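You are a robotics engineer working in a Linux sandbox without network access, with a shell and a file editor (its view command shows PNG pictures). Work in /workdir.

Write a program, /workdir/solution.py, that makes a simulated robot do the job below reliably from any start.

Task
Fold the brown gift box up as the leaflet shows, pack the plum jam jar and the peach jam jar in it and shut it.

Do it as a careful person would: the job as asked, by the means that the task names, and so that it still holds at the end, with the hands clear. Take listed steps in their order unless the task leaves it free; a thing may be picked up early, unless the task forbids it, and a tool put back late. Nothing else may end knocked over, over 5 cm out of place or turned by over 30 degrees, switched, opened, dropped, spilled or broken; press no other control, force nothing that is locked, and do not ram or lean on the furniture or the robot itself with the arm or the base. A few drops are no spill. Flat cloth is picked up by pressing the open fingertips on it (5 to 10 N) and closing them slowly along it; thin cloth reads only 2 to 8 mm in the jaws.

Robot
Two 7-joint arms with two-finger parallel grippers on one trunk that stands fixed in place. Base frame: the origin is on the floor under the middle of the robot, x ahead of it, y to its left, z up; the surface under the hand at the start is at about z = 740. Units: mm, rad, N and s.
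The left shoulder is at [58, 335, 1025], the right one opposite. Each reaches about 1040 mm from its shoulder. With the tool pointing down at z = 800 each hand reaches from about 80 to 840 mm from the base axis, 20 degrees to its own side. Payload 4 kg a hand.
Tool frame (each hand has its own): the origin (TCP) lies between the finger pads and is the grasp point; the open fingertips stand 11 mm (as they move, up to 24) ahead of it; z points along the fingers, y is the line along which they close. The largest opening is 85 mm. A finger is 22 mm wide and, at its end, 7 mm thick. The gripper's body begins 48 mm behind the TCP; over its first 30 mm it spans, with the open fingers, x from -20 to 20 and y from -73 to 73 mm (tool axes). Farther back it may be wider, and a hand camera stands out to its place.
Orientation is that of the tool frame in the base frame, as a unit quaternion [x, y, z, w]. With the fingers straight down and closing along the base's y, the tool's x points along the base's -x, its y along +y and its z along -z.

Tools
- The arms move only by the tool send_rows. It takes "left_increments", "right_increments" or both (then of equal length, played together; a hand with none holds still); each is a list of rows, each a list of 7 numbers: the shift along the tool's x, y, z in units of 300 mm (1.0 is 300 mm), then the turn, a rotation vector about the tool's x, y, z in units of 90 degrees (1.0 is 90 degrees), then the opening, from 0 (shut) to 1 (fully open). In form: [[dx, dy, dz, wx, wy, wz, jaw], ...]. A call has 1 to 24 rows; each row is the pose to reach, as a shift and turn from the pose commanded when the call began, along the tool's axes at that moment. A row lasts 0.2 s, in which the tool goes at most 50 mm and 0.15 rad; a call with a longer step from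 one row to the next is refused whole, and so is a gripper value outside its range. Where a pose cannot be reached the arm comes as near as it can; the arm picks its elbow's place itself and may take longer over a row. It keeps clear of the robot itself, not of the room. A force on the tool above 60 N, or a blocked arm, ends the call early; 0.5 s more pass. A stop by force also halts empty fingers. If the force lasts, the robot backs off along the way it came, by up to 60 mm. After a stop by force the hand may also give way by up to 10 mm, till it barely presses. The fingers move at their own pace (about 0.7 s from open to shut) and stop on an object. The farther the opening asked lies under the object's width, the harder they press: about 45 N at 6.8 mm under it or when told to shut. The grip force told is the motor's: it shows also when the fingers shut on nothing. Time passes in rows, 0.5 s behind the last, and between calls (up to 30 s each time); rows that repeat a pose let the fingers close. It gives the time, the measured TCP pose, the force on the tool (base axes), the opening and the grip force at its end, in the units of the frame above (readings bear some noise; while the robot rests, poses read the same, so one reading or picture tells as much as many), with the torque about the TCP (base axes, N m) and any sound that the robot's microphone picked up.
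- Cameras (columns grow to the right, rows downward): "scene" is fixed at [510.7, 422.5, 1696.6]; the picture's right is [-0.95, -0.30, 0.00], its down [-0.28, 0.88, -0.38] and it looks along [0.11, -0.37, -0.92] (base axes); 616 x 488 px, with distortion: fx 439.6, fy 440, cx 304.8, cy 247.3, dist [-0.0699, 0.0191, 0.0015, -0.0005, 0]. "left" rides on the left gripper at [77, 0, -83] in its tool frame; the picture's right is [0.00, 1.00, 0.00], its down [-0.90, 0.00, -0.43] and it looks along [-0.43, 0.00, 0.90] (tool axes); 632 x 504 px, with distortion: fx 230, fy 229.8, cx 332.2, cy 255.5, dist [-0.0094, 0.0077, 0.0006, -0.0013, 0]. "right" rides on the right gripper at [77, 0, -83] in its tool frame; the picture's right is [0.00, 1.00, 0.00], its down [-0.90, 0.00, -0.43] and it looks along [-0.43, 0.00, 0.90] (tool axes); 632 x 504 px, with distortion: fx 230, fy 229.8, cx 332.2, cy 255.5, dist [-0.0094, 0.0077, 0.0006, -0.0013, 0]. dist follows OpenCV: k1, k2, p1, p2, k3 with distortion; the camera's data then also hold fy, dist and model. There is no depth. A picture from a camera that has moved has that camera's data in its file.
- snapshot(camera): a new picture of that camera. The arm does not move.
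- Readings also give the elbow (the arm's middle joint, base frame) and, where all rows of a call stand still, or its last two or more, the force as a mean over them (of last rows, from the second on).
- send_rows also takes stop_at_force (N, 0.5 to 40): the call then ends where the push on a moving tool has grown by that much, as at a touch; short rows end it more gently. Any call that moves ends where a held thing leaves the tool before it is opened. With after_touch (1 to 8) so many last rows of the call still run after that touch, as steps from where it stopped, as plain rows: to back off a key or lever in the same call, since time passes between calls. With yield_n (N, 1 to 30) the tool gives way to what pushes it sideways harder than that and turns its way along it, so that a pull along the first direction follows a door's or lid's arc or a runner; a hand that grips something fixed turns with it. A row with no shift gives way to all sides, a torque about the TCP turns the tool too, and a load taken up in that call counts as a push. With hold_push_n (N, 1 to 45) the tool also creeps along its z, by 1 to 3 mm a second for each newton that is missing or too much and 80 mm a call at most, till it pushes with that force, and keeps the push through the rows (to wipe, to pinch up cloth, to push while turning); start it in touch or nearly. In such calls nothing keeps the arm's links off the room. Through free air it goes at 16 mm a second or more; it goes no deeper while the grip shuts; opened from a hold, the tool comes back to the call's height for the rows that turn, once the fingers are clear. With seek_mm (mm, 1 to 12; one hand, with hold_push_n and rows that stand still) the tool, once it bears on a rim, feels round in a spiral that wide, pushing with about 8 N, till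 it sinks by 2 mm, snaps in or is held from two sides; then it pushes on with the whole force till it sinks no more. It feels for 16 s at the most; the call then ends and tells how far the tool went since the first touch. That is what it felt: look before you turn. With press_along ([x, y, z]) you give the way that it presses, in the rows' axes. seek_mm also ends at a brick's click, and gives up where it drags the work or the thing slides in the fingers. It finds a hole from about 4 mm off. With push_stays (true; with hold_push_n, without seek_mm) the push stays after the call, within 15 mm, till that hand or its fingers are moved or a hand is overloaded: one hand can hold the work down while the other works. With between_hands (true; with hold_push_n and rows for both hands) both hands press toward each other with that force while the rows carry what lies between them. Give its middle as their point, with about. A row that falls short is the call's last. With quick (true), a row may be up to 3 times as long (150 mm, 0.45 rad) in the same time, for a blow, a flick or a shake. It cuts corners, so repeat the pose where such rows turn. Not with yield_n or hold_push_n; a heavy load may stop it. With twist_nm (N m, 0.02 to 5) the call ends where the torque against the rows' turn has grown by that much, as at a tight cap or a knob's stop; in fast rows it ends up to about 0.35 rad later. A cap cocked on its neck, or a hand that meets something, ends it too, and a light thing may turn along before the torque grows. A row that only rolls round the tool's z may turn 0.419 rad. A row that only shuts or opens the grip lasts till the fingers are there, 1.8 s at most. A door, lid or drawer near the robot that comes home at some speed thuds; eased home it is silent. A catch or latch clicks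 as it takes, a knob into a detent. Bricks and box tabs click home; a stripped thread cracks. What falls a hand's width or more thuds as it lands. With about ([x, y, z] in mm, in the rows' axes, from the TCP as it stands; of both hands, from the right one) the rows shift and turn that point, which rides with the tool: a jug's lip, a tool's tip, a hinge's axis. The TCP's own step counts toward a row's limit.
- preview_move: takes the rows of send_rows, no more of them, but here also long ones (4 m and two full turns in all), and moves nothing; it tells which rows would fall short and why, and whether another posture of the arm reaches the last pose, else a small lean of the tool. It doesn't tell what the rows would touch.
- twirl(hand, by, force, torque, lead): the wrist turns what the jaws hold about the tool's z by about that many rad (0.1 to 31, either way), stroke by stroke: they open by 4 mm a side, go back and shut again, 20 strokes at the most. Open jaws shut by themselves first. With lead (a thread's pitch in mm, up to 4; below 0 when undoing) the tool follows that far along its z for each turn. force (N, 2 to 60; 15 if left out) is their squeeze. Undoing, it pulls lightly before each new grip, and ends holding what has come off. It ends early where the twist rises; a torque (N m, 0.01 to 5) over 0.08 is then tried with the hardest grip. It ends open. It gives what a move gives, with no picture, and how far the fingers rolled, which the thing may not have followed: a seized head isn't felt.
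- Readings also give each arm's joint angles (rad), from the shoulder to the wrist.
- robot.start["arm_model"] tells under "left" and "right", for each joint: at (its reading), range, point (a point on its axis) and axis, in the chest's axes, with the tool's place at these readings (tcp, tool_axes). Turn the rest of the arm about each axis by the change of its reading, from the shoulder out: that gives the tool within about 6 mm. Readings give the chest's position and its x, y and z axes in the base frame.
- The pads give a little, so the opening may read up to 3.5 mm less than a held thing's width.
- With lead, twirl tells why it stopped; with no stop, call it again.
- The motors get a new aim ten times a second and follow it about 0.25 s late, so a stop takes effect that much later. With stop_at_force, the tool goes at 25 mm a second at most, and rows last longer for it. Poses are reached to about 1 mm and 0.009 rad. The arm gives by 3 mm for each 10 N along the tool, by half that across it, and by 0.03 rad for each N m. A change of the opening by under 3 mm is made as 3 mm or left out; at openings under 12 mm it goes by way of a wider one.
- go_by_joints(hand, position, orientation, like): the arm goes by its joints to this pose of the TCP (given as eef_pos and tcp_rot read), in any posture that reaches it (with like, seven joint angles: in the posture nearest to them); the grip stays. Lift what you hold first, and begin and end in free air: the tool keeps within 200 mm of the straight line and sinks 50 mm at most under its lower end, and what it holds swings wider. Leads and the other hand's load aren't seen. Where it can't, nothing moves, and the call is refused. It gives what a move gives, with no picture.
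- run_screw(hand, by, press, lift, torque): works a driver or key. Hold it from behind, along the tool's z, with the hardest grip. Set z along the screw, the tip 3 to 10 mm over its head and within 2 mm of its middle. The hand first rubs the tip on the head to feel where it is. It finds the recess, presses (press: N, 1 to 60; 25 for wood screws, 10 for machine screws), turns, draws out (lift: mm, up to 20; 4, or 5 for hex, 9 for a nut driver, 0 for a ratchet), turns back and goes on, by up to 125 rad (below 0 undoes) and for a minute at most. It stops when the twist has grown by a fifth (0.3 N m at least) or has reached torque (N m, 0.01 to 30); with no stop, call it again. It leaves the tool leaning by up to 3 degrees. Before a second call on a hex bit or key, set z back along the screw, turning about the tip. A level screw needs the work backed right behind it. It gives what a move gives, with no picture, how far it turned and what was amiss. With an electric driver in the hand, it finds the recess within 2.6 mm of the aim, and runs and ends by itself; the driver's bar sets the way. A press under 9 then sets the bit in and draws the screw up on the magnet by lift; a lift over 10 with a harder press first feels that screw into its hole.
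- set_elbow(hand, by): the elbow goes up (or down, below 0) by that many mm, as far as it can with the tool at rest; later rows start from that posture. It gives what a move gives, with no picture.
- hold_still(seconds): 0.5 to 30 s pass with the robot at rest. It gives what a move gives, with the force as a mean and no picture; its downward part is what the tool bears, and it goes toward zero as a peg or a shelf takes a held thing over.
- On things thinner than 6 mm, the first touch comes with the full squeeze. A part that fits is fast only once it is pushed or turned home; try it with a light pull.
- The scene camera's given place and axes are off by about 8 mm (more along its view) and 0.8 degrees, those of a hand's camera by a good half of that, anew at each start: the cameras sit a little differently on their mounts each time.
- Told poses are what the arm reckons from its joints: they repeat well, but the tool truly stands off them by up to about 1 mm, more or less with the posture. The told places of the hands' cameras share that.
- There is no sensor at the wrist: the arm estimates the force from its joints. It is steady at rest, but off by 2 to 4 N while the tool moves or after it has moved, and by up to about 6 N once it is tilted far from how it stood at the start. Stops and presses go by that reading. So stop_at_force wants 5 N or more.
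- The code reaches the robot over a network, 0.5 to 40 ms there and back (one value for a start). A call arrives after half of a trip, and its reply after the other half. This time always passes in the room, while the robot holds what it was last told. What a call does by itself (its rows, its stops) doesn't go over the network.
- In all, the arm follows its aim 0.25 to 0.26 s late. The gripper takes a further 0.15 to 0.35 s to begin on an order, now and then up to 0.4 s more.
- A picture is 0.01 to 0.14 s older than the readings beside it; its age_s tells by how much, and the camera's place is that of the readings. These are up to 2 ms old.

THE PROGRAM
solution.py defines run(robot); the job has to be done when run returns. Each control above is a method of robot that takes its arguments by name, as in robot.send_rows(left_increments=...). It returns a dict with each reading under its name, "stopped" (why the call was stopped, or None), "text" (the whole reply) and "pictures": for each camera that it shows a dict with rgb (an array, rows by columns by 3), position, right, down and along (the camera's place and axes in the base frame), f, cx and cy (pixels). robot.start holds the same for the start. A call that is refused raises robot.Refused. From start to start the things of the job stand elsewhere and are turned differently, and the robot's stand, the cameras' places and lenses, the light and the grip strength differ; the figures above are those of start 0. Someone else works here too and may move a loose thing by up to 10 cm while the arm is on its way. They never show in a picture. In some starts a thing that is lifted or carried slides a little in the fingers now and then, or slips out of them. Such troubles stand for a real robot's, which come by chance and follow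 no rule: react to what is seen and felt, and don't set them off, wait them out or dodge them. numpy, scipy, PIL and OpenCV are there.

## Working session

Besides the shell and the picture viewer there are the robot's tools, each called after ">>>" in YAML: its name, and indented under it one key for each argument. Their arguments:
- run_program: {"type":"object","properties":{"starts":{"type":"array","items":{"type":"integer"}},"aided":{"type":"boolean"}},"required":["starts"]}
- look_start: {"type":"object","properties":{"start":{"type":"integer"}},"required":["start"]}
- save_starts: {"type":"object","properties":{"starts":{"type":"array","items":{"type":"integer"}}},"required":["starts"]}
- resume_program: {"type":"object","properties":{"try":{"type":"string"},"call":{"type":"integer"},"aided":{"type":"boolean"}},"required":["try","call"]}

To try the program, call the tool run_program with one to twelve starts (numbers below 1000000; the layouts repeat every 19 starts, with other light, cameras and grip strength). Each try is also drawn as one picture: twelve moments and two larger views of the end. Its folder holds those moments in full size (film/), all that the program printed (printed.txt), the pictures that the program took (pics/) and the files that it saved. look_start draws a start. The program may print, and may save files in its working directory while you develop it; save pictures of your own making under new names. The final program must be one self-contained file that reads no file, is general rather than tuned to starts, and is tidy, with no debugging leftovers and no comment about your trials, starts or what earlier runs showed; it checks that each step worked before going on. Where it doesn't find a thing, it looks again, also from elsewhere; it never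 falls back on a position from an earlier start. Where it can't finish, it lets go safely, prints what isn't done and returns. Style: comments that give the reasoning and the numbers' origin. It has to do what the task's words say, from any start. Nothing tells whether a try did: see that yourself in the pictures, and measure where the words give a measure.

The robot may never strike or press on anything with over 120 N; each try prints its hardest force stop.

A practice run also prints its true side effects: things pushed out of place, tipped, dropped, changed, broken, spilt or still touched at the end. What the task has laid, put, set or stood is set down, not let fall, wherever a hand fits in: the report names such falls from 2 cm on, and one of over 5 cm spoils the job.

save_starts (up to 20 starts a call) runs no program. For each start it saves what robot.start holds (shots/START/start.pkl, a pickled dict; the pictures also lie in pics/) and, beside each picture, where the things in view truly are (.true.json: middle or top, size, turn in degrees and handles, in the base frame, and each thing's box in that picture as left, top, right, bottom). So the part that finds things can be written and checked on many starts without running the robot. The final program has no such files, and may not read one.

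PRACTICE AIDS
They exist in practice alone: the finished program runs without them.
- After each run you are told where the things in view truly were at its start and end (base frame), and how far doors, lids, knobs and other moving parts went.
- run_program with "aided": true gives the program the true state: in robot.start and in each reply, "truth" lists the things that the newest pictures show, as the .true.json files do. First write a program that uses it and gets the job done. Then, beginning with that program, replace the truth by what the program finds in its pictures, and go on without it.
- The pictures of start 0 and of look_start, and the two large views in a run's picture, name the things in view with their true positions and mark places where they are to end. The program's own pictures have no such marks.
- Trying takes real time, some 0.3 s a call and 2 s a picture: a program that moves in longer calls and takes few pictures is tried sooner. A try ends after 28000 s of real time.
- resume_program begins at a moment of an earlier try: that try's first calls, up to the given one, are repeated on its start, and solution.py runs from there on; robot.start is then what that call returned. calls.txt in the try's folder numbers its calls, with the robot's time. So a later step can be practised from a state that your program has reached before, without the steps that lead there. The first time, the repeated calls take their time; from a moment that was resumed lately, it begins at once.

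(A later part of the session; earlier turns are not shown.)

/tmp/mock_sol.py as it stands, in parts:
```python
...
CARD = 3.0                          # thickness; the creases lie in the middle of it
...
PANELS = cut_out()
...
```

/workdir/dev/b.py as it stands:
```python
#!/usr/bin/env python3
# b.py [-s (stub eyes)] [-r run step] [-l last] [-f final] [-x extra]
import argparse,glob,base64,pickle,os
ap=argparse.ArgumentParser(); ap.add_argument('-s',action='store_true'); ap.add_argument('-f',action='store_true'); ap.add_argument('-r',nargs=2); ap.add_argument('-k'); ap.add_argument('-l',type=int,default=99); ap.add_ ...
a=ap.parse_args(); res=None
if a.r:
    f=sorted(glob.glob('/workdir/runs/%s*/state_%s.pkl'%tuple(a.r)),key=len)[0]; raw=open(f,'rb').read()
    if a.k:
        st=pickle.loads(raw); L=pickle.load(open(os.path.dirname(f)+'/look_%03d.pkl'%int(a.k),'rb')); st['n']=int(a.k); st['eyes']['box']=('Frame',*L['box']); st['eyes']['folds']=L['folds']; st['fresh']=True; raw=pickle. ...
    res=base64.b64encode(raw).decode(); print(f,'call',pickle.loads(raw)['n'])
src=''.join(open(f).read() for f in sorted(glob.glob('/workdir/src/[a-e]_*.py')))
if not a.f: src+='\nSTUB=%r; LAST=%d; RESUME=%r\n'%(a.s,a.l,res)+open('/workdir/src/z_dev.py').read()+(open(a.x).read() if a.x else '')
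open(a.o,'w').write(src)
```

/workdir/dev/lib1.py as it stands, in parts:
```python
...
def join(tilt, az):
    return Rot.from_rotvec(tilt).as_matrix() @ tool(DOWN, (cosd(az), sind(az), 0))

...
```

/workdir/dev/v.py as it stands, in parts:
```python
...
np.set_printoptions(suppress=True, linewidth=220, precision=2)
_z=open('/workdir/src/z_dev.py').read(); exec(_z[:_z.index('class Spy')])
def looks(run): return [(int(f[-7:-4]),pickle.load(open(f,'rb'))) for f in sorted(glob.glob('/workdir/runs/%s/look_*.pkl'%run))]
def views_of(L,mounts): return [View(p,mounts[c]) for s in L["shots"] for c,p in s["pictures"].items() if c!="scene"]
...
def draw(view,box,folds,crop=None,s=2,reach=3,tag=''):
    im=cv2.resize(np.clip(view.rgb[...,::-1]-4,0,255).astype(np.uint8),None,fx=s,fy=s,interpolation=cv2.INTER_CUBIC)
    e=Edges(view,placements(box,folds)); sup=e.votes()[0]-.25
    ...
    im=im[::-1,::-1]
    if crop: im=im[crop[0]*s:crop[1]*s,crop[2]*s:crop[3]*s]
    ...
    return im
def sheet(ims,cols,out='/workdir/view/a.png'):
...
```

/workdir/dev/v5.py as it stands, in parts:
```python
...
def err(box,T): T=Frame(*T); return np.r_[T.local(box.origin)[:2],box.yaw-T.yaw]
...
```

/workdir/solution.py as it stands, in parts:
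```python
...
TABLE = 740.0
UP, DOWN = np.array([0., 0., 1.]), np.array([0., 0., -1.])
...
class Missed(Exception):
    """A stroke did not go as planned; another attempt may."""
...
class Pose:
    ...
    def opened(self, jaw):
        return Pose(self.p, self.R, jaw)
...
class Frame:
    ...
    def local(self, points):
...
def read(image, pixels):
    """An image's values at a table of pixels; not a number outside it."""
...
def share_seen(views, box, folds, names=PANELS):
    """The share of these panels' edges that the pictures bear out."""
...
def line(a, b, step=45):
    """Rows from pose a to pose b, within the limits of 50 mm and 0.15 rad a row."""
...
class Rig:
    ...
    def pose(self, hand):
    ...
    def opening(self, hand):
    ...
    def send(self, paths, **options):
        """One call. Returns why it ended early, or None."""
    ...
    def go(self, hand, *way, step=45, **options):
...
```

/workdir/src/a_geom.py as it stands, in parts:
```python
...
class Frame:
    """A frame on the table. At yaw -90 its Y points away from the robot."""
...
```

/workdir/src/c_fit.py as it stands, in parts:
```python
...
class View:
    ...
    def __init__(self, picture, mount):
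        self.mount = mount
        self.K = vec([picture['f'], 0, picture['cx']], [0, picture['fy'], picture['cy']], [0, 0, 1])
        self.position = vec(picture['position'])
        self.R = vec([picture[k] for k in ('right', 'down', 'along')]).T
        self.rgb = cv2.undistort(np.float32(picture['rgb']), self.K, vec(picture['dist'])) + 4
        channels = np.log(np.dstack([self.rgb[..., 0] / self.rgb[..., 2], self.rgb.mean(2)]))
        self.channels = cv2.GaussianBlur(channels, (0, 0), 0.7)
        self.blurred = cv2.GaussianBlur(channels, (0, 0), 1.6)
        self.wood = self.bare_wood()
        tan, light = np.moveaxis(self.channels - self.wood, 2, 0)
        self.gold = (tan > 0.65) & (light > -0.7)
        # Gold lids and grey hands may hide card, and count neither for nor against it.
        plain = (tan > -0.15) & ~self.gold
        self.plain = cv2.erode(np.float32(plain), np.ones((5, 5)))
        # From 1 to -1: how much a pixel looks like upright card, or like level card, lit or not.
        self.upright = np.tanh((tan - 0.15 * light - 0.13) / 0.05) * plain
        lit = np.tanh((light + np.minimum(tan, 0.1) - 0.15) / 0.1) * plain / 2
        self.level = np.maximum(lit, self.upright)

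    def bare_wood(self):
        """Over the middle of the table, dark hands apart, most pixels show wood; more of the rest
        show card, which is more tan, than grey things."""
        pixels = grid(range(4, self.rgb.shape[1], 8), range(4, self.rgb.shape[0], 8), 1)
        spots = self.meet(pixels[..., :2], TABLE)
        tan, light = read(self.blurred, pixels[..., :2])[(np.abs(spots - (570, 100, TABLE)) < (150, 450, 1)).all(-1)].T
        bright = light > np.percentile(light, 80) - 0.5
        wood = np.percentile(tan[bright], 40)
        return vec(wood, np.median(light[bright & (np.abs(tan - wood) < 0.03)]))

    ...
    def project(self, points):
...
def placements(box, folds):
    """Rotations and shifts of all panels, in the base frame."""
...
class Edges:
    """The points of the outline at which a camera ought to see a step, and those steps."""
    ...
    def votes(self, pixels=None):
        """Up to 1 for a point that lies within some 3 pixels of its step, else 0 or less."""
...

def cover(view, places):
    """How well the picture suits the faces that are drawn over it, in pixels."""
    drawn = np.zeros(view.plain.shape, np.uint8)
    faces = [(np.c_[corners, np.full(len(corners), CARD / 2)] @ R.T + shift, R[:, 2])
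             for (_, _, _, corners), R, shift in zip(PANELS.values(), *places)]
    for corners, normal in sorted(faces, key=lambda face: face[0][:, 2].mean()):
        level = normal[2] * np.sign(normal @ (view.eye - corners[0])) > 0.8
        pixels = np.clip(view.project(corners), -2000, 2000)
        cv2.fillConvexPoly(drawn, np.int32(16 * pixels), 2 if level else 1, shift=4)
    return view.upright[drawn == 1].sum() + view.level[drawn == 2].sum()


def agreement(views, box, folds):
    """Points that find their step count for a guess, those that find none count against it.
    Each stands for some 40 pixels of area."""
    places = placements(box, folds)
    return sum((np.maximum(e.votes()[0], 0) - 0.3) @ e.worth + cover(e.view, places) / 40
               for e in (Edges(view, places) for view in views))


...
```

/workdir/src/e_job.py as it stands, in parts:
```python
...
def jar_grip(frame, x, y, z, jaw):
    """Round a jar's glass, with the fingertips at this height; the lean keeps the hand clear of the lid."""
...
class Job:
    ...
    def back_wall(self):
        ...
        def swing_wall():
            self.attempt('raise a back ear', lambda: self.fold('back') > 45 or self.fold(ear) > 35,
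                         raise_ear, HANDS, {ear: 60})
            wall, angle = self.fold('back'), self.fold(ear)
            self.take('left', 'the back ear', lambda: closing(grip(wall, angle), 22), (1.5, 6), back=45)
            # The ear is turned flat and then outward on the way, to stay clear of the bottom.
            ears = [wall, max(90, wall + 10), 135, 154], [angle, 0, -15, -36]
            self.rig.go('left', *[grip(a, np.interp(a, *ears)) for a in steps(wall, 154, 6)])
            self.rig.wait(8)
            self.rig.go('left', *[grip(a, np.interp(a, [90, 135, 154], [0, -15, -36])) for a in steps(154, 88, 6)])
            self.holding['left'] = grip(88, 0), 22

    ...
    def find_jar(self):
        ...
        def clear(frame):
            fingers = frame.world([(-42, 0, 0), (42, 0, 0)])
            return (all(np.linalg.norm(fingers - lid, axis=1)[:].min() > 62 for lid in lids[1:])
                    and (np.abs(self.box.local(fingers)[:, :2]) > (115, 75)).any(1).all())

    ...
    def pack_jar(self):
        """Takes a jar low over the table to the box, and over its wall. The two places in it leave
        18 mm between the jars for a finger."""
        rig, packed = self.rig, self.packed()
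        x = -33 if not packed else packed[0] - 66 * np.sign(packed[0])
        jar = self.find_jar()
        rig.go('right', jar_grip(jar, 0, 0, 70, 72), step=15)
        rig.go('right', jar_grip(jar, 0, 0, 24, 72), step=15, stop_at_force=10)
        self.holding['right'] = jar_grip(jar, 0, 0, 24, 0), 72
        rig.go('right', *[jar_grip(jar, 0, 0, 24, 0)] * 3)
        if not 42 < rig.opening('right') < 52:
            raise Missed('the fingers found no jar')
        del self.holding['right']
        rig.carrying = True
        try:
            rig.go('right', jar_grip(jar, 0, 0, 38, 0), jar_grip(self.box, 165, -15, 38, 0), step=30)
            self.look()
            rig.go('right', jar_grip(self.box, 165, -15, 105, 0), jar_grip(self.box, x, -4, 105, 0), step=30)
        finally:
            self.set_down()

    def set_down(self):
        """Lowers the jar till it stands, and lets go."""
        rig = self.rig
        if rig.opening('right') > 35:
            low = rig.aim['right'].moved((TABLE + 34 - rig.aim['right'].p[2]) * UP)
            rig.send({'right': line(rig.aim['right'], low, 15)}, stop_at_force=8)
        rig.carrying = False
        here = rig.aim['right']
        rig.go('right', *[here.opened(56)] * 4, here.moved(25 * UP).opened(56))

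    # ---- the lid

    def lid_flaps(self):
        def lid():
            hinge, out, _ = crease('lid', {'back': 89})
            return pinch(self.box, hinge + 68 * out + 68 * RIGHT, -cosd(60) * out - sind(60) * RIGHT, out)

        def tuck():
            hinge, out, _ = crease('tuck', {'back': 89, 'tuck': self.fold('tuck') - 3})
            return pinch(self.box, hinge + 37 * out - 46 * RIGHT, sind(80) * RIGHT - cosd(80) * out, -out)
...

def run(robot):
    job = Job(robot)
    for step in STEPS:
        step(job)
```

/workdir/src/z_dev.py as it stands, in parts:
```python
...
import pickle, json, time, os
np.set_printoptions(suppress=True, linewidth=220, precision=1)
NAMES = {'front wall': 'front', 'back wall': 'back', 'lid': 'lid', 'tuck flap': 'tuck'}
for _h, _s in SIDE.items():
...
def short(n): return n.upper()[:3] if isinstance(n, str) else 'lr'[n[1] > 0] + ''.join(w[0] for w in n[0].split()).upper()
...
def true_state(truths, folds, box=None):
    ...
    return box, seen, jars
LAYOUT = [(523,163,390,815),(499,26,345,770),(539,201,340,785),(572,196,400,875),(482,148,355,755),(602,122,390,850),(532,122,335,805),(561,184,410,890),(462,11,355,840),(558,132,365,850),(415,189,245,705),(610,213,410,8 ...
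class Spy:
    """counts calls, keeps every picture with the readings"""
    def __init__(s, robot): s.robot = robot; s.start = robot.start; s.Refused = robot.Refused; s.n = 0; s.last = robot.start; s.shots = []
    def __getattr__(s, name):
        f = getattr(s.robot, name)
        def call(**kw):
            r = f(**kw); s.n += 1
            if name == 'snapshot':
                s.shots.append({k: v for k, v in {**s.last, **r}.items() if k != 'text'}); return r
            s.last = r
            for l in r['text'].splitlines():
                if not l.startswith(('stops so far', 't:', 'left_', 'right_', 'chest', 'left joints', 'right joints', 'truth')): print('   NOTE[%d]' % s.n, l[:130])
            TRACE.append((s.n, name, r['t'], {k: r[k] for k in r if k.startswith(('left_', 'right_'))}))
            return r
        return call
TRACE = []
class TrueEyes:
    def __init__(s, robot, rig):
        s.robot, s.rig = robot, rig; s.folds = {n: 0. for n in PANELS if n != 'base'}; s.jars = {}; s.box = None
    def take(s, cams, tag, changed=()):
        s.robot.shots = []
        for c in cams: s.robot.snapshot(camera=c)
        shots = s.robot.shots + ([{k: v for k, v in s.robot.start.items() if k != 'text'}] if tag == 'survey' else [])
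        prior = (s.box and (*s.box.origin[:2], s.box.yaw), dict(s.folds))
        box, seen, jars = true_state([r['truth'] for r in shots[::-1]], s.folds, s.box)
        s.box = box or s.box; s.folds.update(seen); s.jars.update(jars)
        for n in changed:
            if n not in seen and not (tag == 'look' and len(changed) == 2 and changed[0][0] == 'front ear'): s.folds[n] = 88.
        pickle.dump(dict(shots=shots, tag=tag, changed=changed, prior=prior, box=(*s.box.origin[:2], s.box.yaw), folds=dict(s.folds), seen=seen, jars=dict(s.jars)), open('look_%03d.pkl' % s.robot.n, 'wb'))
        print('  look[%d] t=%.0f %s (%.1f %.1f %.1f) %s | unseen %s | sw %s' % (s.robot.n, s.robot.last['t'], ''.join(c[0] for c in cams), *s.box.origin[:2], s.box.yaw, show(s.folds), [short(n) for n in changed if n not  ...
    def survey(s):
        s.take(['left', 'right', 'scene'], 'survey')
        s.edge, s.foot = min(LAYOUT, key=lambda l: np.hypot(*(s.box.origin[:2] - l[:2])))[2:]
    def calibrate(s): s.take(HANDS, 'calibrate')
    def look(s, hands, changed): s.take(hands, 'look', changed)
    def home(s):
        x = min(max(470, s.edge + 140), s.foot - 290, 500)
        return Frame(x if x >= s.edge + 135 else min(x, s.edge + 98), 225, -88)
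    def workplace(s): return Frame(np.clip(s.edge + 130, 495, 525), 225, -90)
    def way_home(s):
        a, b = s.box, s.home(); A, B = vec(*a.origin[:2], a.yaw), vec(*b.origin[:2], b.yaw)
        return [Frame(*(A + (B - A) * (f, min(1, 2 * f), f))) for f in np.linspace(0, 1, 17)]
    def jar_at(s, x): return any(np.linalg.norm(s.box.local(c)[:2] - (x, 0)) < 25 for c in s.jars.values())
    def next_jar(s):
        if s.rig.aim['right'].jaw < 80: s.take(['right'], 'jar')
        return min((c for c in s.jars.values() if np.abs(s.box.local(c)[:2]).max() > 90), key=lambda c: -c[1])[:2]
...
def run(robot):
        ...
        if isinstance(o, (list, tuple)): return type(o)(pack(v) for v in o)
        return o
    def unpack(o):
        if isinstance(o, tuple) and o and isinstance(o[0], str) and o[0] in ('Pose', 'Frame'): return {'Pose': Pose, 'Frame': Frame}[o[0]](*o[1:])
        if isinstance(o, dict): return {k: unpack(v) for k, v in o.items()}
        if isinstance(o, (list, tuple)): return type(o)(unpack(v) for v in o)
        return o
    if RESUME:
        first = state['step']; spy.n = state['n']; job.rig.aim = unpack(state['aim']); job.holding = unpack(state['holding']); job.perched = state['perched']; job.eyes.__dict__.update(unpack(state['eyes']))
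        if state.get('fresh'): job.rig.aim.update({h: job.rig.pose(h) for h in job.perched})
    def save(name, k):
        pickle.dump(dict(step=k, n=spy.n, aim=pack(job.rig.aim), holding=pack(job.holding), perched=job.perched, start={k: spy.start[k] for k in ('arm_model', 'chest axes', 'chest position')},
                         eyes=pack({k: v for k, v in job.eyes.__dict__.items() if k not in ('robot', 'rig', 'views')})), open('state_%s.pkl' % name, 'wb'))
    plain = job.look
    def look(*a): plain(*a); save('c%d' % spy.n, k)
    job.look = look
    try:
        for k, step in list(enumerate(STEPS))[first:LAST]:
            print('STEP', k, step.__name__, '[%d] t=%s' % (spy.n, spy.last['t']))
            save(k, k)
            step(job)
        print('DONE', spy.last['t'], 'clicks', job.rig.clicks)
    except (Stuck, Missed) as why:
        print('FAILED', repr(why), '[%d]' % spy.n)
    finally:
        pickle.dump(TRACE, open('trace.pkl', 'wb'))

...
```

```bash
cd /workdir && python3 - <<'E'
s=open('src/e_job.py').read()
old=s[s.index("        rig.carrying = True\n"):s.index("    # ---- the lid")]
new='''        rig.carrying = True
        try:
            rig.go('right', jar_grip(jar, 0, 0, 38, 0), jar_grip(self.box, 165, -15, 38, 0), step=30)
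            if not self.eyes.look(['left'], {}, False):
                raise Missed('the box is not where it was')
            rig.go('right', rig.aim['right'].moved(67 * UP), jar_grip(self.box, x, -4, 105, 0), step=30)
            self.lower_jar()
        except Missed:
            if rig.opening('right') > 40:
                high = rig.aim['right'].moved((TABLE + 126 - rig.aim['right'].p[2]) * UP)
                rig.go('right', high, jar_grip(self.box, 165, -15, 105, 0), step=20)
                self.lower_jar()
            raise
        finally:
            rig.carrying = False
            here = rig.aim['right'].opened(56)
            rig.go('right', *[here] * 4, here.moved(25 * UP))

    def lower_jar(self):
        """Goes down till the jar stands, which is with the TCP 45 to 48 mm up unless it has slid."""
        rig = self.rig
        low = rig.aim['right'].moved((TABLE + 38 - rig.aim['right'].p[2]) * UP)
        why = rig.send({'right': line(rig.aim['right'], low, 5)}, stop_at_force=8)
        if rig.pose('right').p[2] > TABLE + 68:
            raise Missed(f'the jar did not come down ({why})')

'''
s=s.replace(old,new).replace("np.linalg.norm(fingers - lid, axis=1)[:].min() > 62","np.linalg.norm((fingers - lid)[:, :2], axis=1).min() > 42")
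open('src/e_job.py','w').write(s)

s=open('src/z_dev.py').read()
old=s[s.index("class TrueEyes:"):s.index("def run(robot):")]
new='''class LoggedEyes(Eyes):
    """the real eyes; keeps the pictures and, in aided runs, prints the error"""
    def keep(s, tag, prior, extra=None, t0=0):
        shots = s.robot.shots; n = s.robot.n; msg = ''; T = {}
        if 'truth' in shots[0]:
            box, seen, jars = true_state([r['truth'] for r in shots[::-1]], s.folds, s.box)
            T = dict(box=(*box.origin[:2], box.yaw), seen=seen, jars=jars)
            msg = 'err(%.1f %.1f %.1f)' % (*box.local(s.box.origin)[:2], s.box.yaw - box.yaw)
        else: seen = {}
        exp = extra if isinstance(extra, dict) else {}
        pickle.dump(dict(shots=shots, tag=tag, prior=prior, extra=extra, fit=((*s.box.origin[:2], s.box.yaw), dict(s.folds)), mounts={h: m.copy() for h, m in s.mounts.items()}, locked=set(s.locked), **T), open('look_%03d.pkl' % n, 'wb'))
        share = share_seen(s.views, s.box, s.folds)
        if tag == 'still' and share > .7: return
        print('  %s[%d] (%.0f %.0f %.0f) %s sh%.0f' % (tag, n, *s.box.origin[:2], s.box.yaw, msg, 100 * share),
              *['%s=%.0f%s' % (short(k), a, '/%.0f' % seen[k] if k in seen else '') for k, a in s.folds.items() if k in exp or k in seen and abs(a - seen[k]) > 6 and k not in s.locked and k[0] not in ('top',)])
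    def state(s): return (*s.box.origin[:2], s.box.yaw), dict(s.folds)
    def shoot(s, hands): s.robot.shots = []; return super().shoot(hands)
    def find_blank(s, views): p = s.state(); r = super().find_blank(views); s.keep('survey', p); return r
    def calibrate(s, views): p = s.state(); r = super().calibrate(views); s.keep('calibrate', p); return r
    def look(s, hands, expected, held): p = s.state(); r = super().look(hands, expected, held); s.keep('look' if r else 'LOST', p, expected); return r
    def moved(s, hands): p = s.state(); r = super().moved(hands); s.keep('MOVED' if r else 'still', p); return r
    def lids(s):
        r = super().lids()
        if getattr(s, 'told', None) != s.robot.n:
            s.told = s.robot.n; J = true_state([x['truth'] for x in s.robot.shots], s.folds, s.box)[2] if 'truth' in s.robot.shots[0] else {}
            print('  lids[%d]' % s.robot.n, *[np.round(l[:2]).astype(int) for l in r], '/', *[np.round(c).astype(int) for c in J.values()])
        return r
Eyes = LoggedEyes

'''
s=s.replace(old,new)
s=s.replace("job.perched = state['perched'];","job.perched = state['perched']; job.edge, job.leaflet = state['room'];").replace("perched=job.perched, start=","perched=job.perched, room=(job.edge, job.leaflet), start=")
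s=s.replace("print('STEP', k, step.__name__, '[%d] t=%s' % (spy.n, spy.last['t']))","print('STEP', k, step.__name__, '[%d] t=%.0f' % (spy.n, spy.last['t']), *([job.edge, job.leaflet] if k == 1 else []))")
s=s[:s.index("LAYOUT = ")]+s[s.index("class Spy"):]
open('src/z_dev.py','w').write(s)
E
grep -n "note\|NOTE" src/z_dev.py | head; cat dev/mock.py | head -60; python3 dev/b.py && python3 -m pyflakes solution.py 2>/dev/null | head
```

```text
46:                if not l.startswith(('stops so far', 't:', 'left_', 'right_', 'chest', 'left joints', 'right joints', 'truth')): print('   NOTE[%d]' % s.n, l[:130])
# kinematic mock: runs the program's flow, checks reach and clearance of every row
import sys,os,subprocess,pickle,inspect
subprocess.run(['python3','/workdir/dev/b.py','-s','-o','/tmp/mock_sol.py']); exec(open('/tmp/mock_sol.py').read())
from scipy.spatial import cKDTree
src=open('/workdir/dev/chk.py').read(); exec(src[src.index('def _grid'):src.index('def pdist')])
import functools
_g=gripper
@functools.lru_cache(None)
def gripper(jaw): return {k:P[::3] for k,P in _g(jaw).items()}
def cloud(q): return {k:P@q.R.T+q.p for k,P in gripper(round(max(q.jaw,3))).items()}
def pdist(P,name,ang):
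    R,t=placement(name,ang); Q=(P-t)@R; poly=np.array(PANELS[name][3],float)
    dz=np.abs(Q[:,2]-1.5)-1.5; k=(dz<15)&(Q[:,:2]>poly.min(0)-15).all(1)&(Q[:,:2]<poly.max(0)+15).all(1)
    if not k.any(): return 99
    Q=Q[k]; dz=dz[k]; a=poly; e=np.roll(poly,-1,0)-poly; d=Q[:,None,:2]-a
    u=np.clip((d*e).sum(-1)/(e*e).sum(-1),0,1); dist=np.linalg.norm(d-u[...,None]*e,axis=-1).min(1)
    cr=e[:,0]*d[...,1]-e[:,1]*d[...,0]; ins=(cr>=0).all(1)|(cr<=0).all(1)
    return np.where(ins,dz,np.hypot(dist,np.maximum(dz,0))).min()
START=pickle.load(open('/workdir/shots/3/start.pkl','rb'))
X0,Y0,YAW0,HX,HYAW,CLEAR=[float(v) for v in sys.argv[1:7]]
REST={'front':80,'back':88,'tuck':82,'lid':90,'front ear':88,'back ear':88,'wing':88,'outer':90,'top':93,'inner':87}
def follow(arm,p,q):
    for _ in range(25):
        t,R,J,P=arm.forward(q); e=np.r_[p.p-t,Rotation.from_matrix(p.R@R.T).as_rotvec()*300]
        if np.abs(e).max()<0.3: break
        M=np.vstack([J[:3],J[3:]*300]); m=np.minimum(q-arm.low,arm.high-q); W=np.diag(np.clip(m/0.5,0.02,1))
        dq=W@M.T@np.linalg.solve(M@W@M.T+np.eye(6)*25,e); q=np.clip(q+dq*min(1,0.3/np.abs(dq).max()),arm.low,arm.high)
    return q
class Mock:
    class Refused(Exception): pass
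    def __init__(s):
        s.start=dict(START); s.arm={h:Arm(START,h) for h in HANDS}; s.q={h:vec(START[h+'_joint angles']) for h in HANDS}; s.t=0
        s.P={h:Pose(START[h+'_eef_pos'],Rotation.from_quat(START[h+'_tcp_rot']).as_matrix(),85) for h in HANDS}; s.width=3
    def reply(s):
        r={'t':round(s.t,1),'text':'','stopped':None}
        for h in HANDS:
            r[h+'_eef_pos']=s.P[h].p; r[h+'_tcp_rot']=Rotation.from_matrix(s.P[h].R).as_quat(); r[h+'_joint angles']=s.q[h]; r[h+'_force']=[0,0,0]
            names=[f.function for f in inspect.stack(0)]
            r[h+'_opening']=max(s.P[h].jaw,48 if 'carry_jar' in names else 9 if 'right_wall' in names else 3)
        return r
    def send_rows(s,**kw):
        names=[f.function for f in inspect.stack(0)][3:]; names=[n for n in names if n not in ('send','play','go','attempt','<lambda>','run','<module>','call')][::-1]
        A=dict(s.P); n=len(kw.get('left_increments') or kw['right_increments']); assert n<=24; s.t+=0.2*n+0.5; worst={}
        def bad(k,v,i):
            if ':f' in k and ((names[-1]=='withdraw' and i<4) or (names[-1]=='approach' and i==n-1 and n<7)): return
            if k not in worst or v<worst[k][0]: worst[k]=(round(float(v),1),i)
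        for i in range(n):
            for h in HANDS:
                if h+'_increments' not in kw: continue
                r=vec(kw[h+'_increments'][i]); a=A[h]; p=Pose(a.p+a.R@r[:3]*300,a.R@rotation(r[3:6]*np.pi/2),r[6]*85); o=s.P[h]
                rv=Rotation.from_matrix(o.R.T@p.R).as_rotvec(); d=np.linalg.norm(p.p-o.p)
                assert d<=50 and (np.linalg.norm(rv)<=0.15 or (d<1e-3 and np.linalg.norm(rv[:2])<1e-4 and abs(rv[2])<0.419)),(names,d,rv)
                s.P[h]=p
                if d>0.5 or np.linalg.norm(rv)>0.01:
                    arm=s.arm[h]; s.q[h]=follow(arm,p,s.q[h]); f=arm.forward(s.q[h]); miss=np.linalg.norm(f[0]-p.p)+300*np.linalg.norm(Rotation.from_matrix(f[1].T@p.R).as_rotvec())
                    if miss>1: bad(h[0]+' MISS',-miss,i)
                    m=np.minimum(s.q[h]-arm.low,arm.high-s.q[h]); 
                    if m.min()<0.2: bad(h[0]+' j%d'%(m.argmin()+1),m.min()*10,i)
                    if s.q[h][5]<0.25: bad(h[0]+' wrist',s.q[h][5]*10,i)
                    if CLEAR and (names[-1] in ('approach','withdraw') or 'carry_jar' in names):
```

>>> run_program:
  starts: [0,4]
  aided: true

```text
start 0: the program ran to its end; ended at 180 s after 82 calls; force stops 0; side effects: none; picture: runs/050_start0/film.png
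truly, at the start (base frame, mm): brown gift box middle [523.0, 163.0, 741.0], turned -51.0 degrees; plum jam jar middle [575.0, -193.0, 763.0], turned -53.0 degrees; brown gift box inside top [526.0, 165.0, 743.0], turned -51.0 degrees; peach jam jar middle [650.0, -180.0, 763.0], turned -90.0 degrees; brown gift box left outer wall middle [446.0, 261.0, 741.0], turned to -0.0 degrees (shut 90.0, open 0.0); brown gift box left back ear middle [518.0, 304.0, 741.0], turned to 0.0 degrees (shut 90.0, open 0.0); brown gift box left wall top middle [424.0, 288.0, 741.0], turned to 0.0 degrees (shut 90.0, open 0.0); brown gift box back wall middle [590.0, 216.0, 741.0], turned to -0.0 degrees (shut 90.0, open 0.0); brown gift box left front ear middle [387.0, 200.0, 741.0], turned to -0.0 degrees (shut 90.0, open 0.0); brown gift box front wall middle [457.0, 110.0, 741.0], turned to 0.0 degrees (shut 90.0, open 0.0); brown gift box left inner wall middle [402.0, 315.0, 741.0], turned to 0.0 degrees (shut 90.0, open 0.0); brown gift box right front ear middle [528.0, 22.0, 741.0], turned to -0.0 degrees (shut 90.0, open 0.0); brown gift box left lid wing middle [591.0, 351.0, 741.0], turned to 0.0 degrees (shut 90.0, open 0.0); brown gift box lid middle [656.0, 268.0, 741.0], turned to -0.0 degrees (shut 90.0, open 0.0); brown gift box right outer wall middle [601.0, 65.0, 741.0], turned to -0.0 degrees (shut 90.0, open 0.0); brown gift box right back ear middle [660.0, 126.0, 741.0], turned to 0.0 degrees (shut 90.0, open 0.0)
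truly, at the end (base frame, mm): brown gift box middle [490.0, 175.0, 742.0], turned -86.0 degrees; plum jam jar middle [575.0, -193.0, 763.0], turned -53.0 degrees; brown gift box inside top [494.0, 175.0, 743.0], turned -86.0 degrees; peach jam jar middle [650.0, -180.0, 763.0], turned -90.0 degrees; brown gift box right front ear middle [438.0, 57.0, 771.0], turned to -1.3 degrees (shut 90.0, open 0.0); brown gift box right wall top middle [501.0, 15.0, 742.0], turned to 0.1 degrees (shut 90.0, open 0.0); brown gift box right outer wall middle [499.0, 50.0, 742.0], turned to 0.1 degrees (shut 90.0, open 0.0); brown gift box left inner wall middle [477.0, 369.0, 742.0], turned to -0.0 degrees (shut 90.0, open 0.0); brown gift box right inner wall middle [504.0, -19.0, 742.0], turned to -0.0 degrees (shut 90.0, open 0.0); brown gift box left wall top middle [479.0, 334.0, 742.0], turned to 0.2 degrees (shut 90.0, open 0.0); brown gift box left front ear middle [422.0, 284.0, 771.0], turned to -1.3 degrees (shut 90.0, open 0.0); brown gift box right back ear middle [582.0, 67.0, 742.0], turned to 0.1 degrees (shut 90.0, open 0.0); brown gift box left outer wall middle [482.0, 300.0, 742.0], turned to 0.0 degrees (shut 90.0, open 0.0); brown gift box left back ear middle [567.0, 282.0, 763.0], turned to 61.9 degrees (shut 90.0, open 0.0); brown gift box front wall middle [430.0, 171.0, 772.0], turned to 78.8 degrees (shut 90.0, open 0.0); brown gift box back wall middle [576.0, 181.0, 742.0], turned to -0.0 degrees (shut 90.0, open 0.0)
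truly, parts that move: brown gift box left outer wall turns from 90 (shut) to 0 (open) degrees: -0 at the start, -0 to 0.7 on the way, 0 at the end; brown gift box left back ear turns from 90 (shut) to 0 (open) degrees: 0 at the start, 0 to 118.6 on the way, 61.9 at the end; brown gift box left wall top turns from 90 (shut) to 0 (open) degrees: 0 at the start, 0 to 0.2 on the way, 0.2 at the end; brown gift box back wall turns from 90 (shut) to 0 (open) degrees: -0 at the start, -0 to -0 on the way, -0 at the end; brown gift box left front ear turns from 90 (shut) to 0 (open) degrees: -0 at the start, -2.2 to -0 on the way, -1.3 at the end; brown gift box front wall turns from 90 (shut) to 0 (open) degrees: 0 at the start, 0 to 135.6 on the way, 78.8 at the end; brown gift box left inner wall turns from 90 (shut) to 0 (open) degrees: 0 at the start, 0 to 0 on the way, -0 at the end; brown gift box right front ear turns from 90 (shut) to 0 (open) degrees: -0 at the start, -2.2 to -0 on the way, -1.3 at the end
STEP 0 survey [0] t=0
  survey[7] (523 163 -52) err(-0.3 -0.2 -0.5) sh97
  calibrate[12] (522 163 -51) err(-0.7 -0.7 0.1) sh98
STEP 1 square_up [12] t=33 400 834
  look[20] (503 217 -78) err(-0.7 -1.3 -0.0) sh99
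  look[28] (502 223 -84) err(-0.2 -1.4 -0.0) sh99
  look[36] (502 224 -85) err(-0.4 -1.1 -0.1) sh100
STEP 2 front_wall [36] t=78
  look[48] (501 225 -85) err(-0.6 -1.5 -0.0) sh100 FRO=78/79
STEP 3 back_wall [48] t=109
  look[60] (501 224 -85) err(-0.4 -1.1 -0.2) sh96 lBE=39/62
  look[67] (497 208 -85) err(-0.6 -1.2 -0.1) sh96 lBE=40/62
  look[75] (493 192 -86) err(-0.6 -1.2 0.1) sh96 lBE=41/62
  look[82] (489 176 -86) err(-0.7 -0.9 0.0) sh94 lBE=42/62
FAILED Stuck('could not take the back ear') [82]

start 4: the program ran to its end; ended at 710 s after 294 calls; force stops 0; side effects: none; picture: runs/050_start4/film.png
truly, at the start (base frame, mm): brown gift box middle [482.0, 148.0, 741.0], turned -10.0 degrees; plum jam jar middle [473.0, -42.0, 763.0], turned -63.0 degrees; brown gift box inside top [483.0, 152.0, 743.0], turned -10.0 degrees; peach jam jar middle [550.0, -80.0, 763.0], turned -90.0 degrees; brown gift box lid middle [513.0, 315.0, 741.0], turned to -0.0 degrees (shut 90.0, open 0.0); brown gift box tuck flap middle [528.0, 394.0, 741.0], turned to -0.0 degrees (shut 90.0, open 0.0); brown gift box right lid wing middle [617.0, 296.0, 741.0], turned to 0.0 degrees (shut 90.0, open 0.0); brown gift box back wall middle [498.0, 232.0, 741.0], turned to -0.0 degrees (shut 90.0, open 0.0); brown gift box left lid wing middle [410.0, 334.0, 741.0], turned to 0.0 degrees (shut 90.0, open 0.0); brown gift box right back ear middle [610.0, 210.0, 741.0], turned to 0.0 degrees (shut 90.0, open 0.0); brown gift box left back ear middle [386.0, 251.0, 741.0], turned to 0.0 degrees (shut 90.0, open 0.0); brown gift box right outer wall middle [605.0, 125.0, 741.0], turned to -0.0 degrees (shut 90.0, open 0.0); brown gift box right wall top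 middle [640.0, 119.0, 741.0], turned to 0.0 degrees (shut 90.0, open 0.0); brown gift box left outer wall middle [360.0, 171.0, 741.0], turned to -0.0 degrees (shut 90.0, open 0.0); brown gift box right inner wall middle [673.0, 113.0, 741.0], turned to 0.0 degrees (shut 90.0, open 0.0); gift box leaflet middle [856.0, 309.0, 873.0], turned -87.0 degrees
truly, at the end (base frame, mm): brown gift box right wall top middle [491.0, 135.0, 805.0], turned to 82.4 degrees (shut 90.0, open 0.0); brown gift box left wall top middle [490.0, 316.0, 805.0], turned to 81.6 degrees (shut 90.0, open 0.0); brown gift box right outer wall middle [491.0, 132.0, 773.0], turned to 89.6 degrees (shut 90.0, open 0.0); brown gift box left outer wall middle [490.0, 319.0, 773.0], turned to 89.6 degrees (shut 90.0, open 0.0); brown gift box right lid wing middle [492.0, 143.0, 779.0], turned to 89.7 degrees (shut 90.0, open 0.0); brown gift box right inner wall middle [491.0, 139.0, 774.0], turned to 96.9 degrees (shut 90.0, open 0.0); brown gift box left lid wing middle [491.0, 308.0, 779.0], turned to 89.1 degrees (shut 90.0, open 0.0); brown gift box left inner wall middle [490.0, 312.0, 775.0], turned to 97.7 degrees (shut 90.0, open 0.0); brown gift box lid middle [491.0, 226.0, 802.0], turned to 91.2 degrees (shut 90.0, open 0.0); brown gift box tuck flap middle [439.0, 225.0, 772.0], turned to 88.4 degrees (shut 90.0, open 0.0); brown gift box front wall middle [436.0, 225.0, 773.0], turned to 89.2 degrees (shut 90.0, open 0.0); brown gift box back wall middle [544.0, 226.0, 773.0], turned to 91.2 degrees (shut 90.0, open 0.0); gift box leaflet middle [856.0, 309.0, 873.0], turned -87.0 degrees
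truly, parts that move: brown gift box lid turns from 90 (shut) to 0 (open) degrees: -0 at the start, -1.3 to 91.3 on the way, 91.2 at the end; brown gift box tuck flap turns from 90 (shut) to 0 (open) degrees: -0 at the start, -0 to 143.8 on the way, 88.4 at the end; brown gift box right lid wing turns from 90 (shut) to 0 (open) degrees: 0 at the start, -0.1 to 152.7 on the way, 89.7 at the end; brown gift box back wall turns from 90 (shut) to 0 (open) degrees: -0 at the start, -0 to 149.8 on the way, 91.2 at the end; brown gift box left lid wing turns from 90 (shut) to 0 (open) degrees: 0 at the start, 0 to 151.3 on the way, 89.1 at the end; brown gift box right back ear turns from 90 (shut) to 0 (open) degrees: 0 at the start, -16.9 to 149.8 on the way, 89.5 at the end; brown gift box left back ear turns from 90 (shut) to 0 (open) degrees: 0 at the start, -37 to 150 on the way, 89.5 at the end; brown gift box right outer wall turns from 90 (shut) to 0 (open) degrees: -0 at the start, -0 to 90.3 on the way, 89.6 at the end
9 lFE=89 rBE=82/91
   NOTE[160] stopped in row 24 (left hand): the held thing left the tool; the commanded pose is now the measured one
   NOTE[164] heard: click, click
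  look[167] (494 226 -89) err(1.4 1.1 0.1) sh82 lO=89/90 lT=83/81 lI=98 rBE=83/91
STEP 6 right_wall [167] t=406
  look[174] (493 229 -90) err(-1.4 0.3 -0.2) sh90 rFE=86 rBE=80
  look[184] (493 228 -90) err(-1.4 0.2 -0.2) sh88 BAC=88/88 rBE=90
   NOTE[193] heard: click, click
  look[196] (491 230 -89) err(-2.7 0.5 -0.2) sh88 rO=89/90 rT=82/82 rI=98
  look[200] (492 228 -90) err(-1.2 0.2 -0.2) sh93
STEP 7 pack [200] t=493
  lids[200] / [473 -42 763] [550 -80 763]
  lids[202] [474 -44] [550 -82] / [473 -42 763] [550 -80 763]
  lids[204] [472 -41] [545 -78] / [473 -42 763] [550 -80 763]
  look[209] (493 225 -89) err(1.2 0.7 0.1) sh88
   NOTE[211] stopped in row 18 (right hand): the force on the tool changed by as much as was asked; the commanded pose now lies on the row's li
  look[215] (492 227 -90) err(-0.6 0.5 -0.0) sh91
  lids[215] [490 258] / [490 258 766] [550 -80 763]
  lids[217] [550 -81] / [490 258 766] [550 -80 763]
  lids[219] [549 -79] / [490 258 766] [550 -80 763]
   NOTE[221] stopped in row 4 (right hand): the force on the tool changed by as much as was asked; the commanded pose now lies on the row's lin
pack the jars: stopped in row 4 (right hand): the force on the tool changed by as much as was asked; the commanded pose now lies on the row's line, as far along as the tool got
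  look[224] (492 228 -90) err(-1.4 0.3 -0.2) sh91
  lids[224] [490 258] / [490 258 766] [574 -28 763]
  lids[228] [574 -31] / [490 258 766] [574 -28 763]
  lids[230] [573 -27] / [490 258 766] [574 -28 763]
  look[235] (493 225 -89) err(1.3 0.6 0.1) sh88
   NOTE[237] stopped in row 18 (right hand): the force on the tool changed by as much as was asked; the commanded pose now lies on the row's li
  look[241] (492 227 -90) err(-0.5 0.5 0.0) sh91
  lids[241] [490 259] [490 191] / [490 258 766] [490 190 766]
STEP 8 lid_flaps [241] t=579
  look[247] (493 225 -89) err(1.4 0.5 0.2) sh86
  look[256] (493 224 -89) err(1.5 0.1 -0.4) sh96 TUC=87/85
  look[263] (493 225 -90) err(1.5 0.3 -0.2) sh96 lW=91/88
  look[266] (494 225 -89) err(1.0 0.5 0.1) sh96
  look[272] (493 228 -89) err(-1.7 0.0 -0.1) sh94
  look[279] (493 228 -89) err(-1.9 0.2 -0.0) sh90 rW=90/90
  look[283] (493 226 -90) err(0.2 -0.0 -0.2) sh93
STEP 9 shut [283] t=682
  look[294] (491 226 -90) err(-0.1 -0.1 -0.2) sh89 LID=91/91 TUC=88
DONE 709.6 clicks 4
```

```bash
cd /workdir && cat >> dev/v.py <<'E'
def load(run,n):
    L=pickle.load(open(glob.glob('/workdir/runs/%s/look_%03d.pkl'%(run,n))[0],'rb')); return L,views_of(L,L['mounts'])
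def curve(V,box,f,name,angles):
    out=[]
    for a in angles:
        pl=placements(box,{**f,name:a}); E=[Edges(v,pl) for v in V]
        out.append('%d:%.0f+%.0f'%(a,sum((np.maximum(e.votes()[0],0)-.3)@e.worth for e in E),sum(cover(v,pl) for v in V)/40))
    print(name,' '.join(out))
E
cat > /tmp/a.py <<'E'
exec(open('/workdir/dev/v.py').read())
L,V=load('050_start0',60); box=Frame(*L['fit'][0]); f=L['fit'][1]; e=('back ear',-1)
curve(V,box,f,e,range(0,100,6))
sheet([draw(v,box,{**f,e:a},c,s=4) for a in (39,62) for v,c in zip(V,((170,320,330,480),(330,480,190,340)))],4)
E
python3 /tmp/a.py
```

```text
('back ear', -1) 0:187+959 6:188+961 12:189+962 18:189+963 24:191+965 30:193+967 36:195+969 42:197+956 48:197+958 54:202+957 60:200+955 66:203+953 72:197+948 78:194+942 84:192+936 90:190+930 96:190+925
```

View /workdir/view/a.png

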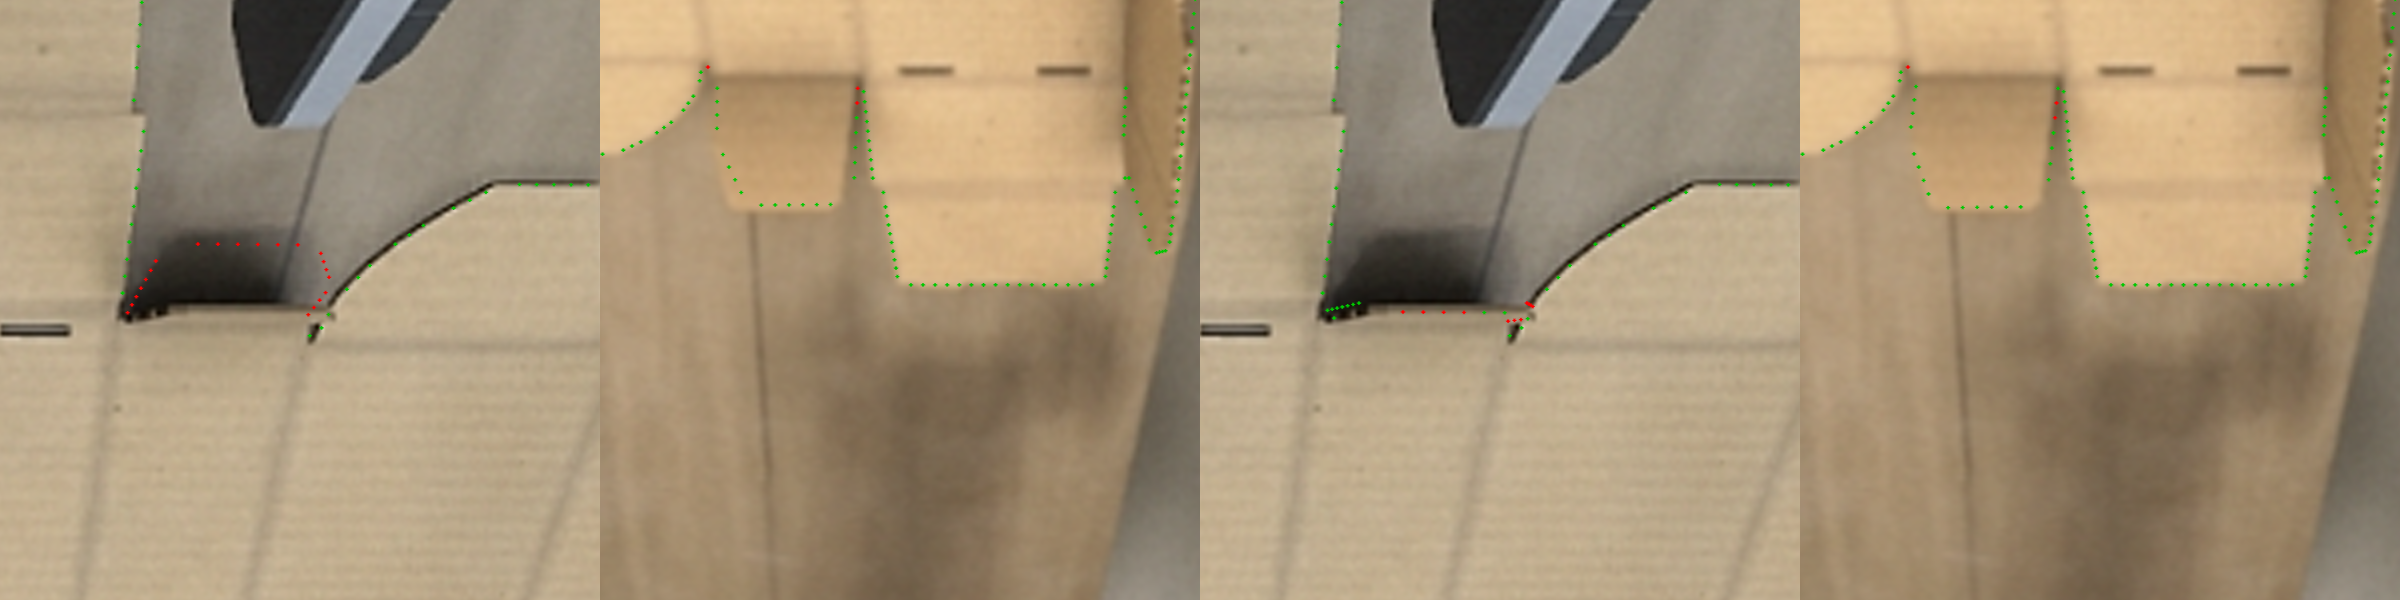

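```bash
cd /workdir && cat > dev/rp.py <<'E'
# replays the looks of runs with the current vision; prints the larger errors
exec(open('/workdir/dev/v.py').read())
import multiprocessing as mp
def one(f):
    L=pickle.load(open(f,'rb'))
    if L['tag'] not in ('look','LOST') or 'box' not in L: return None
    e=Eyes(None); e.mounts=L['mounts']; e.box=Frame(*L['prior'][0]); e.folds=dict(L['prior'][1]); e.locked=L['locked']
    def shoot(h): e.views=views_of(L,e.mounts); return e.views
    e.shoot=shoot; ok=e.look(0,L['extra'],False); T=Frame(*L['box']); err=np.r_[T.local(e.box.origin)[:2],e.box.yaw-T.yaw]; sh=share_seen(e.views,e.box,e.folds)
    bad=['%s=%.0f/%.0f'%(short(k),e.folds[k],L['seen'][k]) for k in L['extra'] if k in L['seen'] and abs(e.folds[k]-L['seen'][k])>TOL and k[0] not in ('top','inner')]
    bad+=['%s=%.0f/?'%(short(k),e.folds[k]) for k in L['extra'] if k not in L['seen'] and abs(e.folds[k]-L['extra'][k])>6]
    if bad or not ok or sh<.8 or (np.abs(err)>(3,2.5,1)).any(): return '%s %s sh%.2f %s'%(f[14:-4].replace('/look',''),err.round(1),sh,' '.join(bad))
TOL=float(os.environ.get('TOL',3.5))
fs=[f for r in sys.argv[1:] for f in sorted(glob.glob('/workdir/runs/%s*/look_*.pkl'%r))]
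with mp.Pool(2) as p:
    for r in p.imap(one,fs):
        if r: print(r)
E
python3 - <<'E'
s=open('/workdir/src/c_fit.py').read()
old=s[s.index("        # From 1 to -1: how much a pixel"):s.index("    def bare_wood")]
new='''        # From 1 to -1: how much a pixel looks like card, be it in shade or in full light.
        self.card = plain * np.maximum(np.tanh((tan - 0.15 * light - 0.13) / 0.05),
                                       np.tanh((light + np.minimum(tan, 0.1) - 0.15) / 0.1) / 2)

'''
s=s.replace(old,new)
old=s[s.index("def cover("):s.index("def agreement")]
new='''def cover(view, places):
    """How much card the picture shows where the panels are, in pixels."""
    drawn = np.zeros(view.card.shape, np.uint8)
    for (_, _, _, corners), R, shift in zip(PANELS.values(), *places):
        pixels = view.project(np.c_[corners, np.full(len(corners), CARD / 2)] @ R.T + shift)
        cv2.fillConvexPoly(drawn, np.int32(16 * np.clip(pixels, -2000, 2000)), 1, shift=4)
    return view.card[drawn > 0].sum()


'''
s=s.replace(old,new)
open('/workdir/src/c_fit.py','w').write(s)
E
export OMP_NUM_THREADS=1 OPENBLAS_NUM_THREADS=1; python3 /tmp/a.py; python3 dev/rp.py 050; for r in 048_start10 048_start1; do python3 dev/v5.py $r | grep '\*' | sed 's/ t [0-9. ]*//' | cut -c1-120 ; done
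```

```text
('back ear', -1) 0:187+969 6:188+970 12:189+971 18:189+973 24:191+975 30:193+977 36:195+979 42:197+981 48:197+983 54:202+982 60:200+979 66:203+977 72:197+977 78:194+977 84:192+976 90:190+976 96:190+975
050_start0_060 [-0.4 -1.1 -0.2] sh0.99 lBE=58/62
050_start4_088 [-0.6  0.1 -0.2] sh0.99 lBE=58/63
 30 2 err [-0.84 -0.3   0.54] sh 0.99*FRO=79/80
 40 2 err [-0.86 -0.07  0.5 ] sh 0.99*lBE=58/62
 50 2 err [-0.61 -0.26  0.24] sh 0.93*BAC=88/88 *lBE=6/7 *rBE=-18/-17
 63 1 err [-1.41  0.63  0.05] sh 0.89*BAC=81/80 *rBE=79/? rT=0/-6
 70 1 err [-1.39  0.7   0.05] sh 0.91*rFE=85/82
 80 1 err [-1.37  0.61  0.23] sh 0.91*BAC=88/88 rFE=85/82
 97 1 err [-0.34 -0.84  0.1 ] sh 0.88*BAC=88/88 *lBE=91/? rFE=85/90 rBE=81/90
104 1 err [-0.3  -1.15  0.3 ] sh 0.92*lFE=90/? rFE=85/90 rBE=83/90
116 1 err [ 1.2  -0.33  0.25] sh 0.90*lO=89/90 *lT=92/81 *lI=97/? rFE=85/90 rBE=85/90 rO=1/6
123 1 err [-1.15  1.05  0.05] sh 0.87*rFE=85/? *rBE=79/? rO=2/4
137 1 err [-2.93  1.11  0.02] sh 0.88*rO=89/90 *rT=82/81 *rI=98/?
177 1 err [ 0.96 -0.53  0.22] sh 0.96*TUC=85/84
184 1 err [ 0.4  -0.95  0.31] sh 0.96*lW=88/87
199 1 err [-2.54  0.47  0.11] sh 0.89TUC=86/83 *rW=89/88
213 2 err [-1.68 -0.27  0.53] sh 0.89*LID=91/92 *TUC=82/?
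 37 2 err [ 0.85 -1.47  0.04] sh 0.99*FRO=79/80
 47 2 err [ 1.07 -1.22  0.06] sh 0.99*lBE=56/62
 57 2 err [ 0.87 -1.15  0.1 ] sh 0.95*BAC=88/88 *lBE=7/7 *rBE=-20/-18
 70 1 err [ 1.43 -0.53  0.01] sh 0.90*BAC=79/78 *rBE=79/?
 80 1 err [ 1.2  -1.1   0.07] sh 0.94*rFE=86/84
 88 1 err [ 1.07 -1.12 -0.07] sh 0.94*BAC=89/88
104 1 err [ 0.52 -0.95  0.06] sh 0.86*BAC=89/89 *lBE=89/? rFE=86/90 rBE=81/90
111 1 err [ 0.35 -0.92  0.13] sh 0.90*lFE=89/? rFE=86/90 rBE=83/90
123 1 err [ 1.13 -0.96  0.35] sh 0.87*lO=89/90 *lT=92/82 *lI=97/? rFE=86/90 rBE=84/90 rO=1/6
130 1 err [ 1.45 -0.6  -0.03] sh 0.90*rFE=87/? *rBE=80/?
146 1 err [-0.26 -0.77 -0.06] sh 0.87*rO=89/90 *rT=82/83 *rI=98/?
187 1 err [ 0.29 -0.72  0.16] sh 0.94*TUC=83/82
194 1 err [-0.1  -1.25  0.38] sh 0.98*lW=88/87
209 1 err [ 0.67 -1.17 -0.05] sh 0.93*rW=88/87
224 2 err [ 0.39 -1.3   0.14] sh 0.94*LID=92/91 *TUC=82/?
```

```bash
cd /workdir && python3 - <<'E'
s=open('src/z_dev.py').read()
s=s.replace("np.set_printoptions(suppress=True, linewidth=220, precision=1)\n","""np.set_printoptions(suppress=True, linewidth=220, precision=1)
""")
s=s.replace("class Spy:","""import builtins
def print(*a):
    line = ' '.join(map(str, a)); open('log.txt', 'a').write(line + '\\n')
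    if not line.startswith((' ', 'STEP')) or 'MOVED' in line or 'LOST' in line: builtins.print(line[:150])
class Spy:""")
open('src/z_dev.py','w').write(s)
s=open('src/e_job.py').read()
s=s.replace("{ear: 60}","{ear: 62}")
open('src/e_job.py','w').write(s)
s=open('dev/v.py').read()
s=s.replace("_z.index('class Spy')","_z.index('import builtins')")
open('dev/v.py','w').write(s)
E
cat > dev/lg.sh <<'E'
#!/bin/bash
# lg.sh RUN [from-pattern] : the log of a run, shortened
f=$(ls /workdir/runs/$1*/log.txt | awk '{print length, $0}' | sort -n | head -1 | cut -d' ' -f2)
sed -n "/${2:-STEP}/,/${3:-DONE}/p" $f | sed 's/stopped in row \([0-9]*\) *\((.*hand)\)\?: the \(.\{22\}\).*/STOP\1 \3/' | cut -c1-150
E
chmod +x dev/lg.sh; python3 dev/b.py
```

```text
(no output)
```

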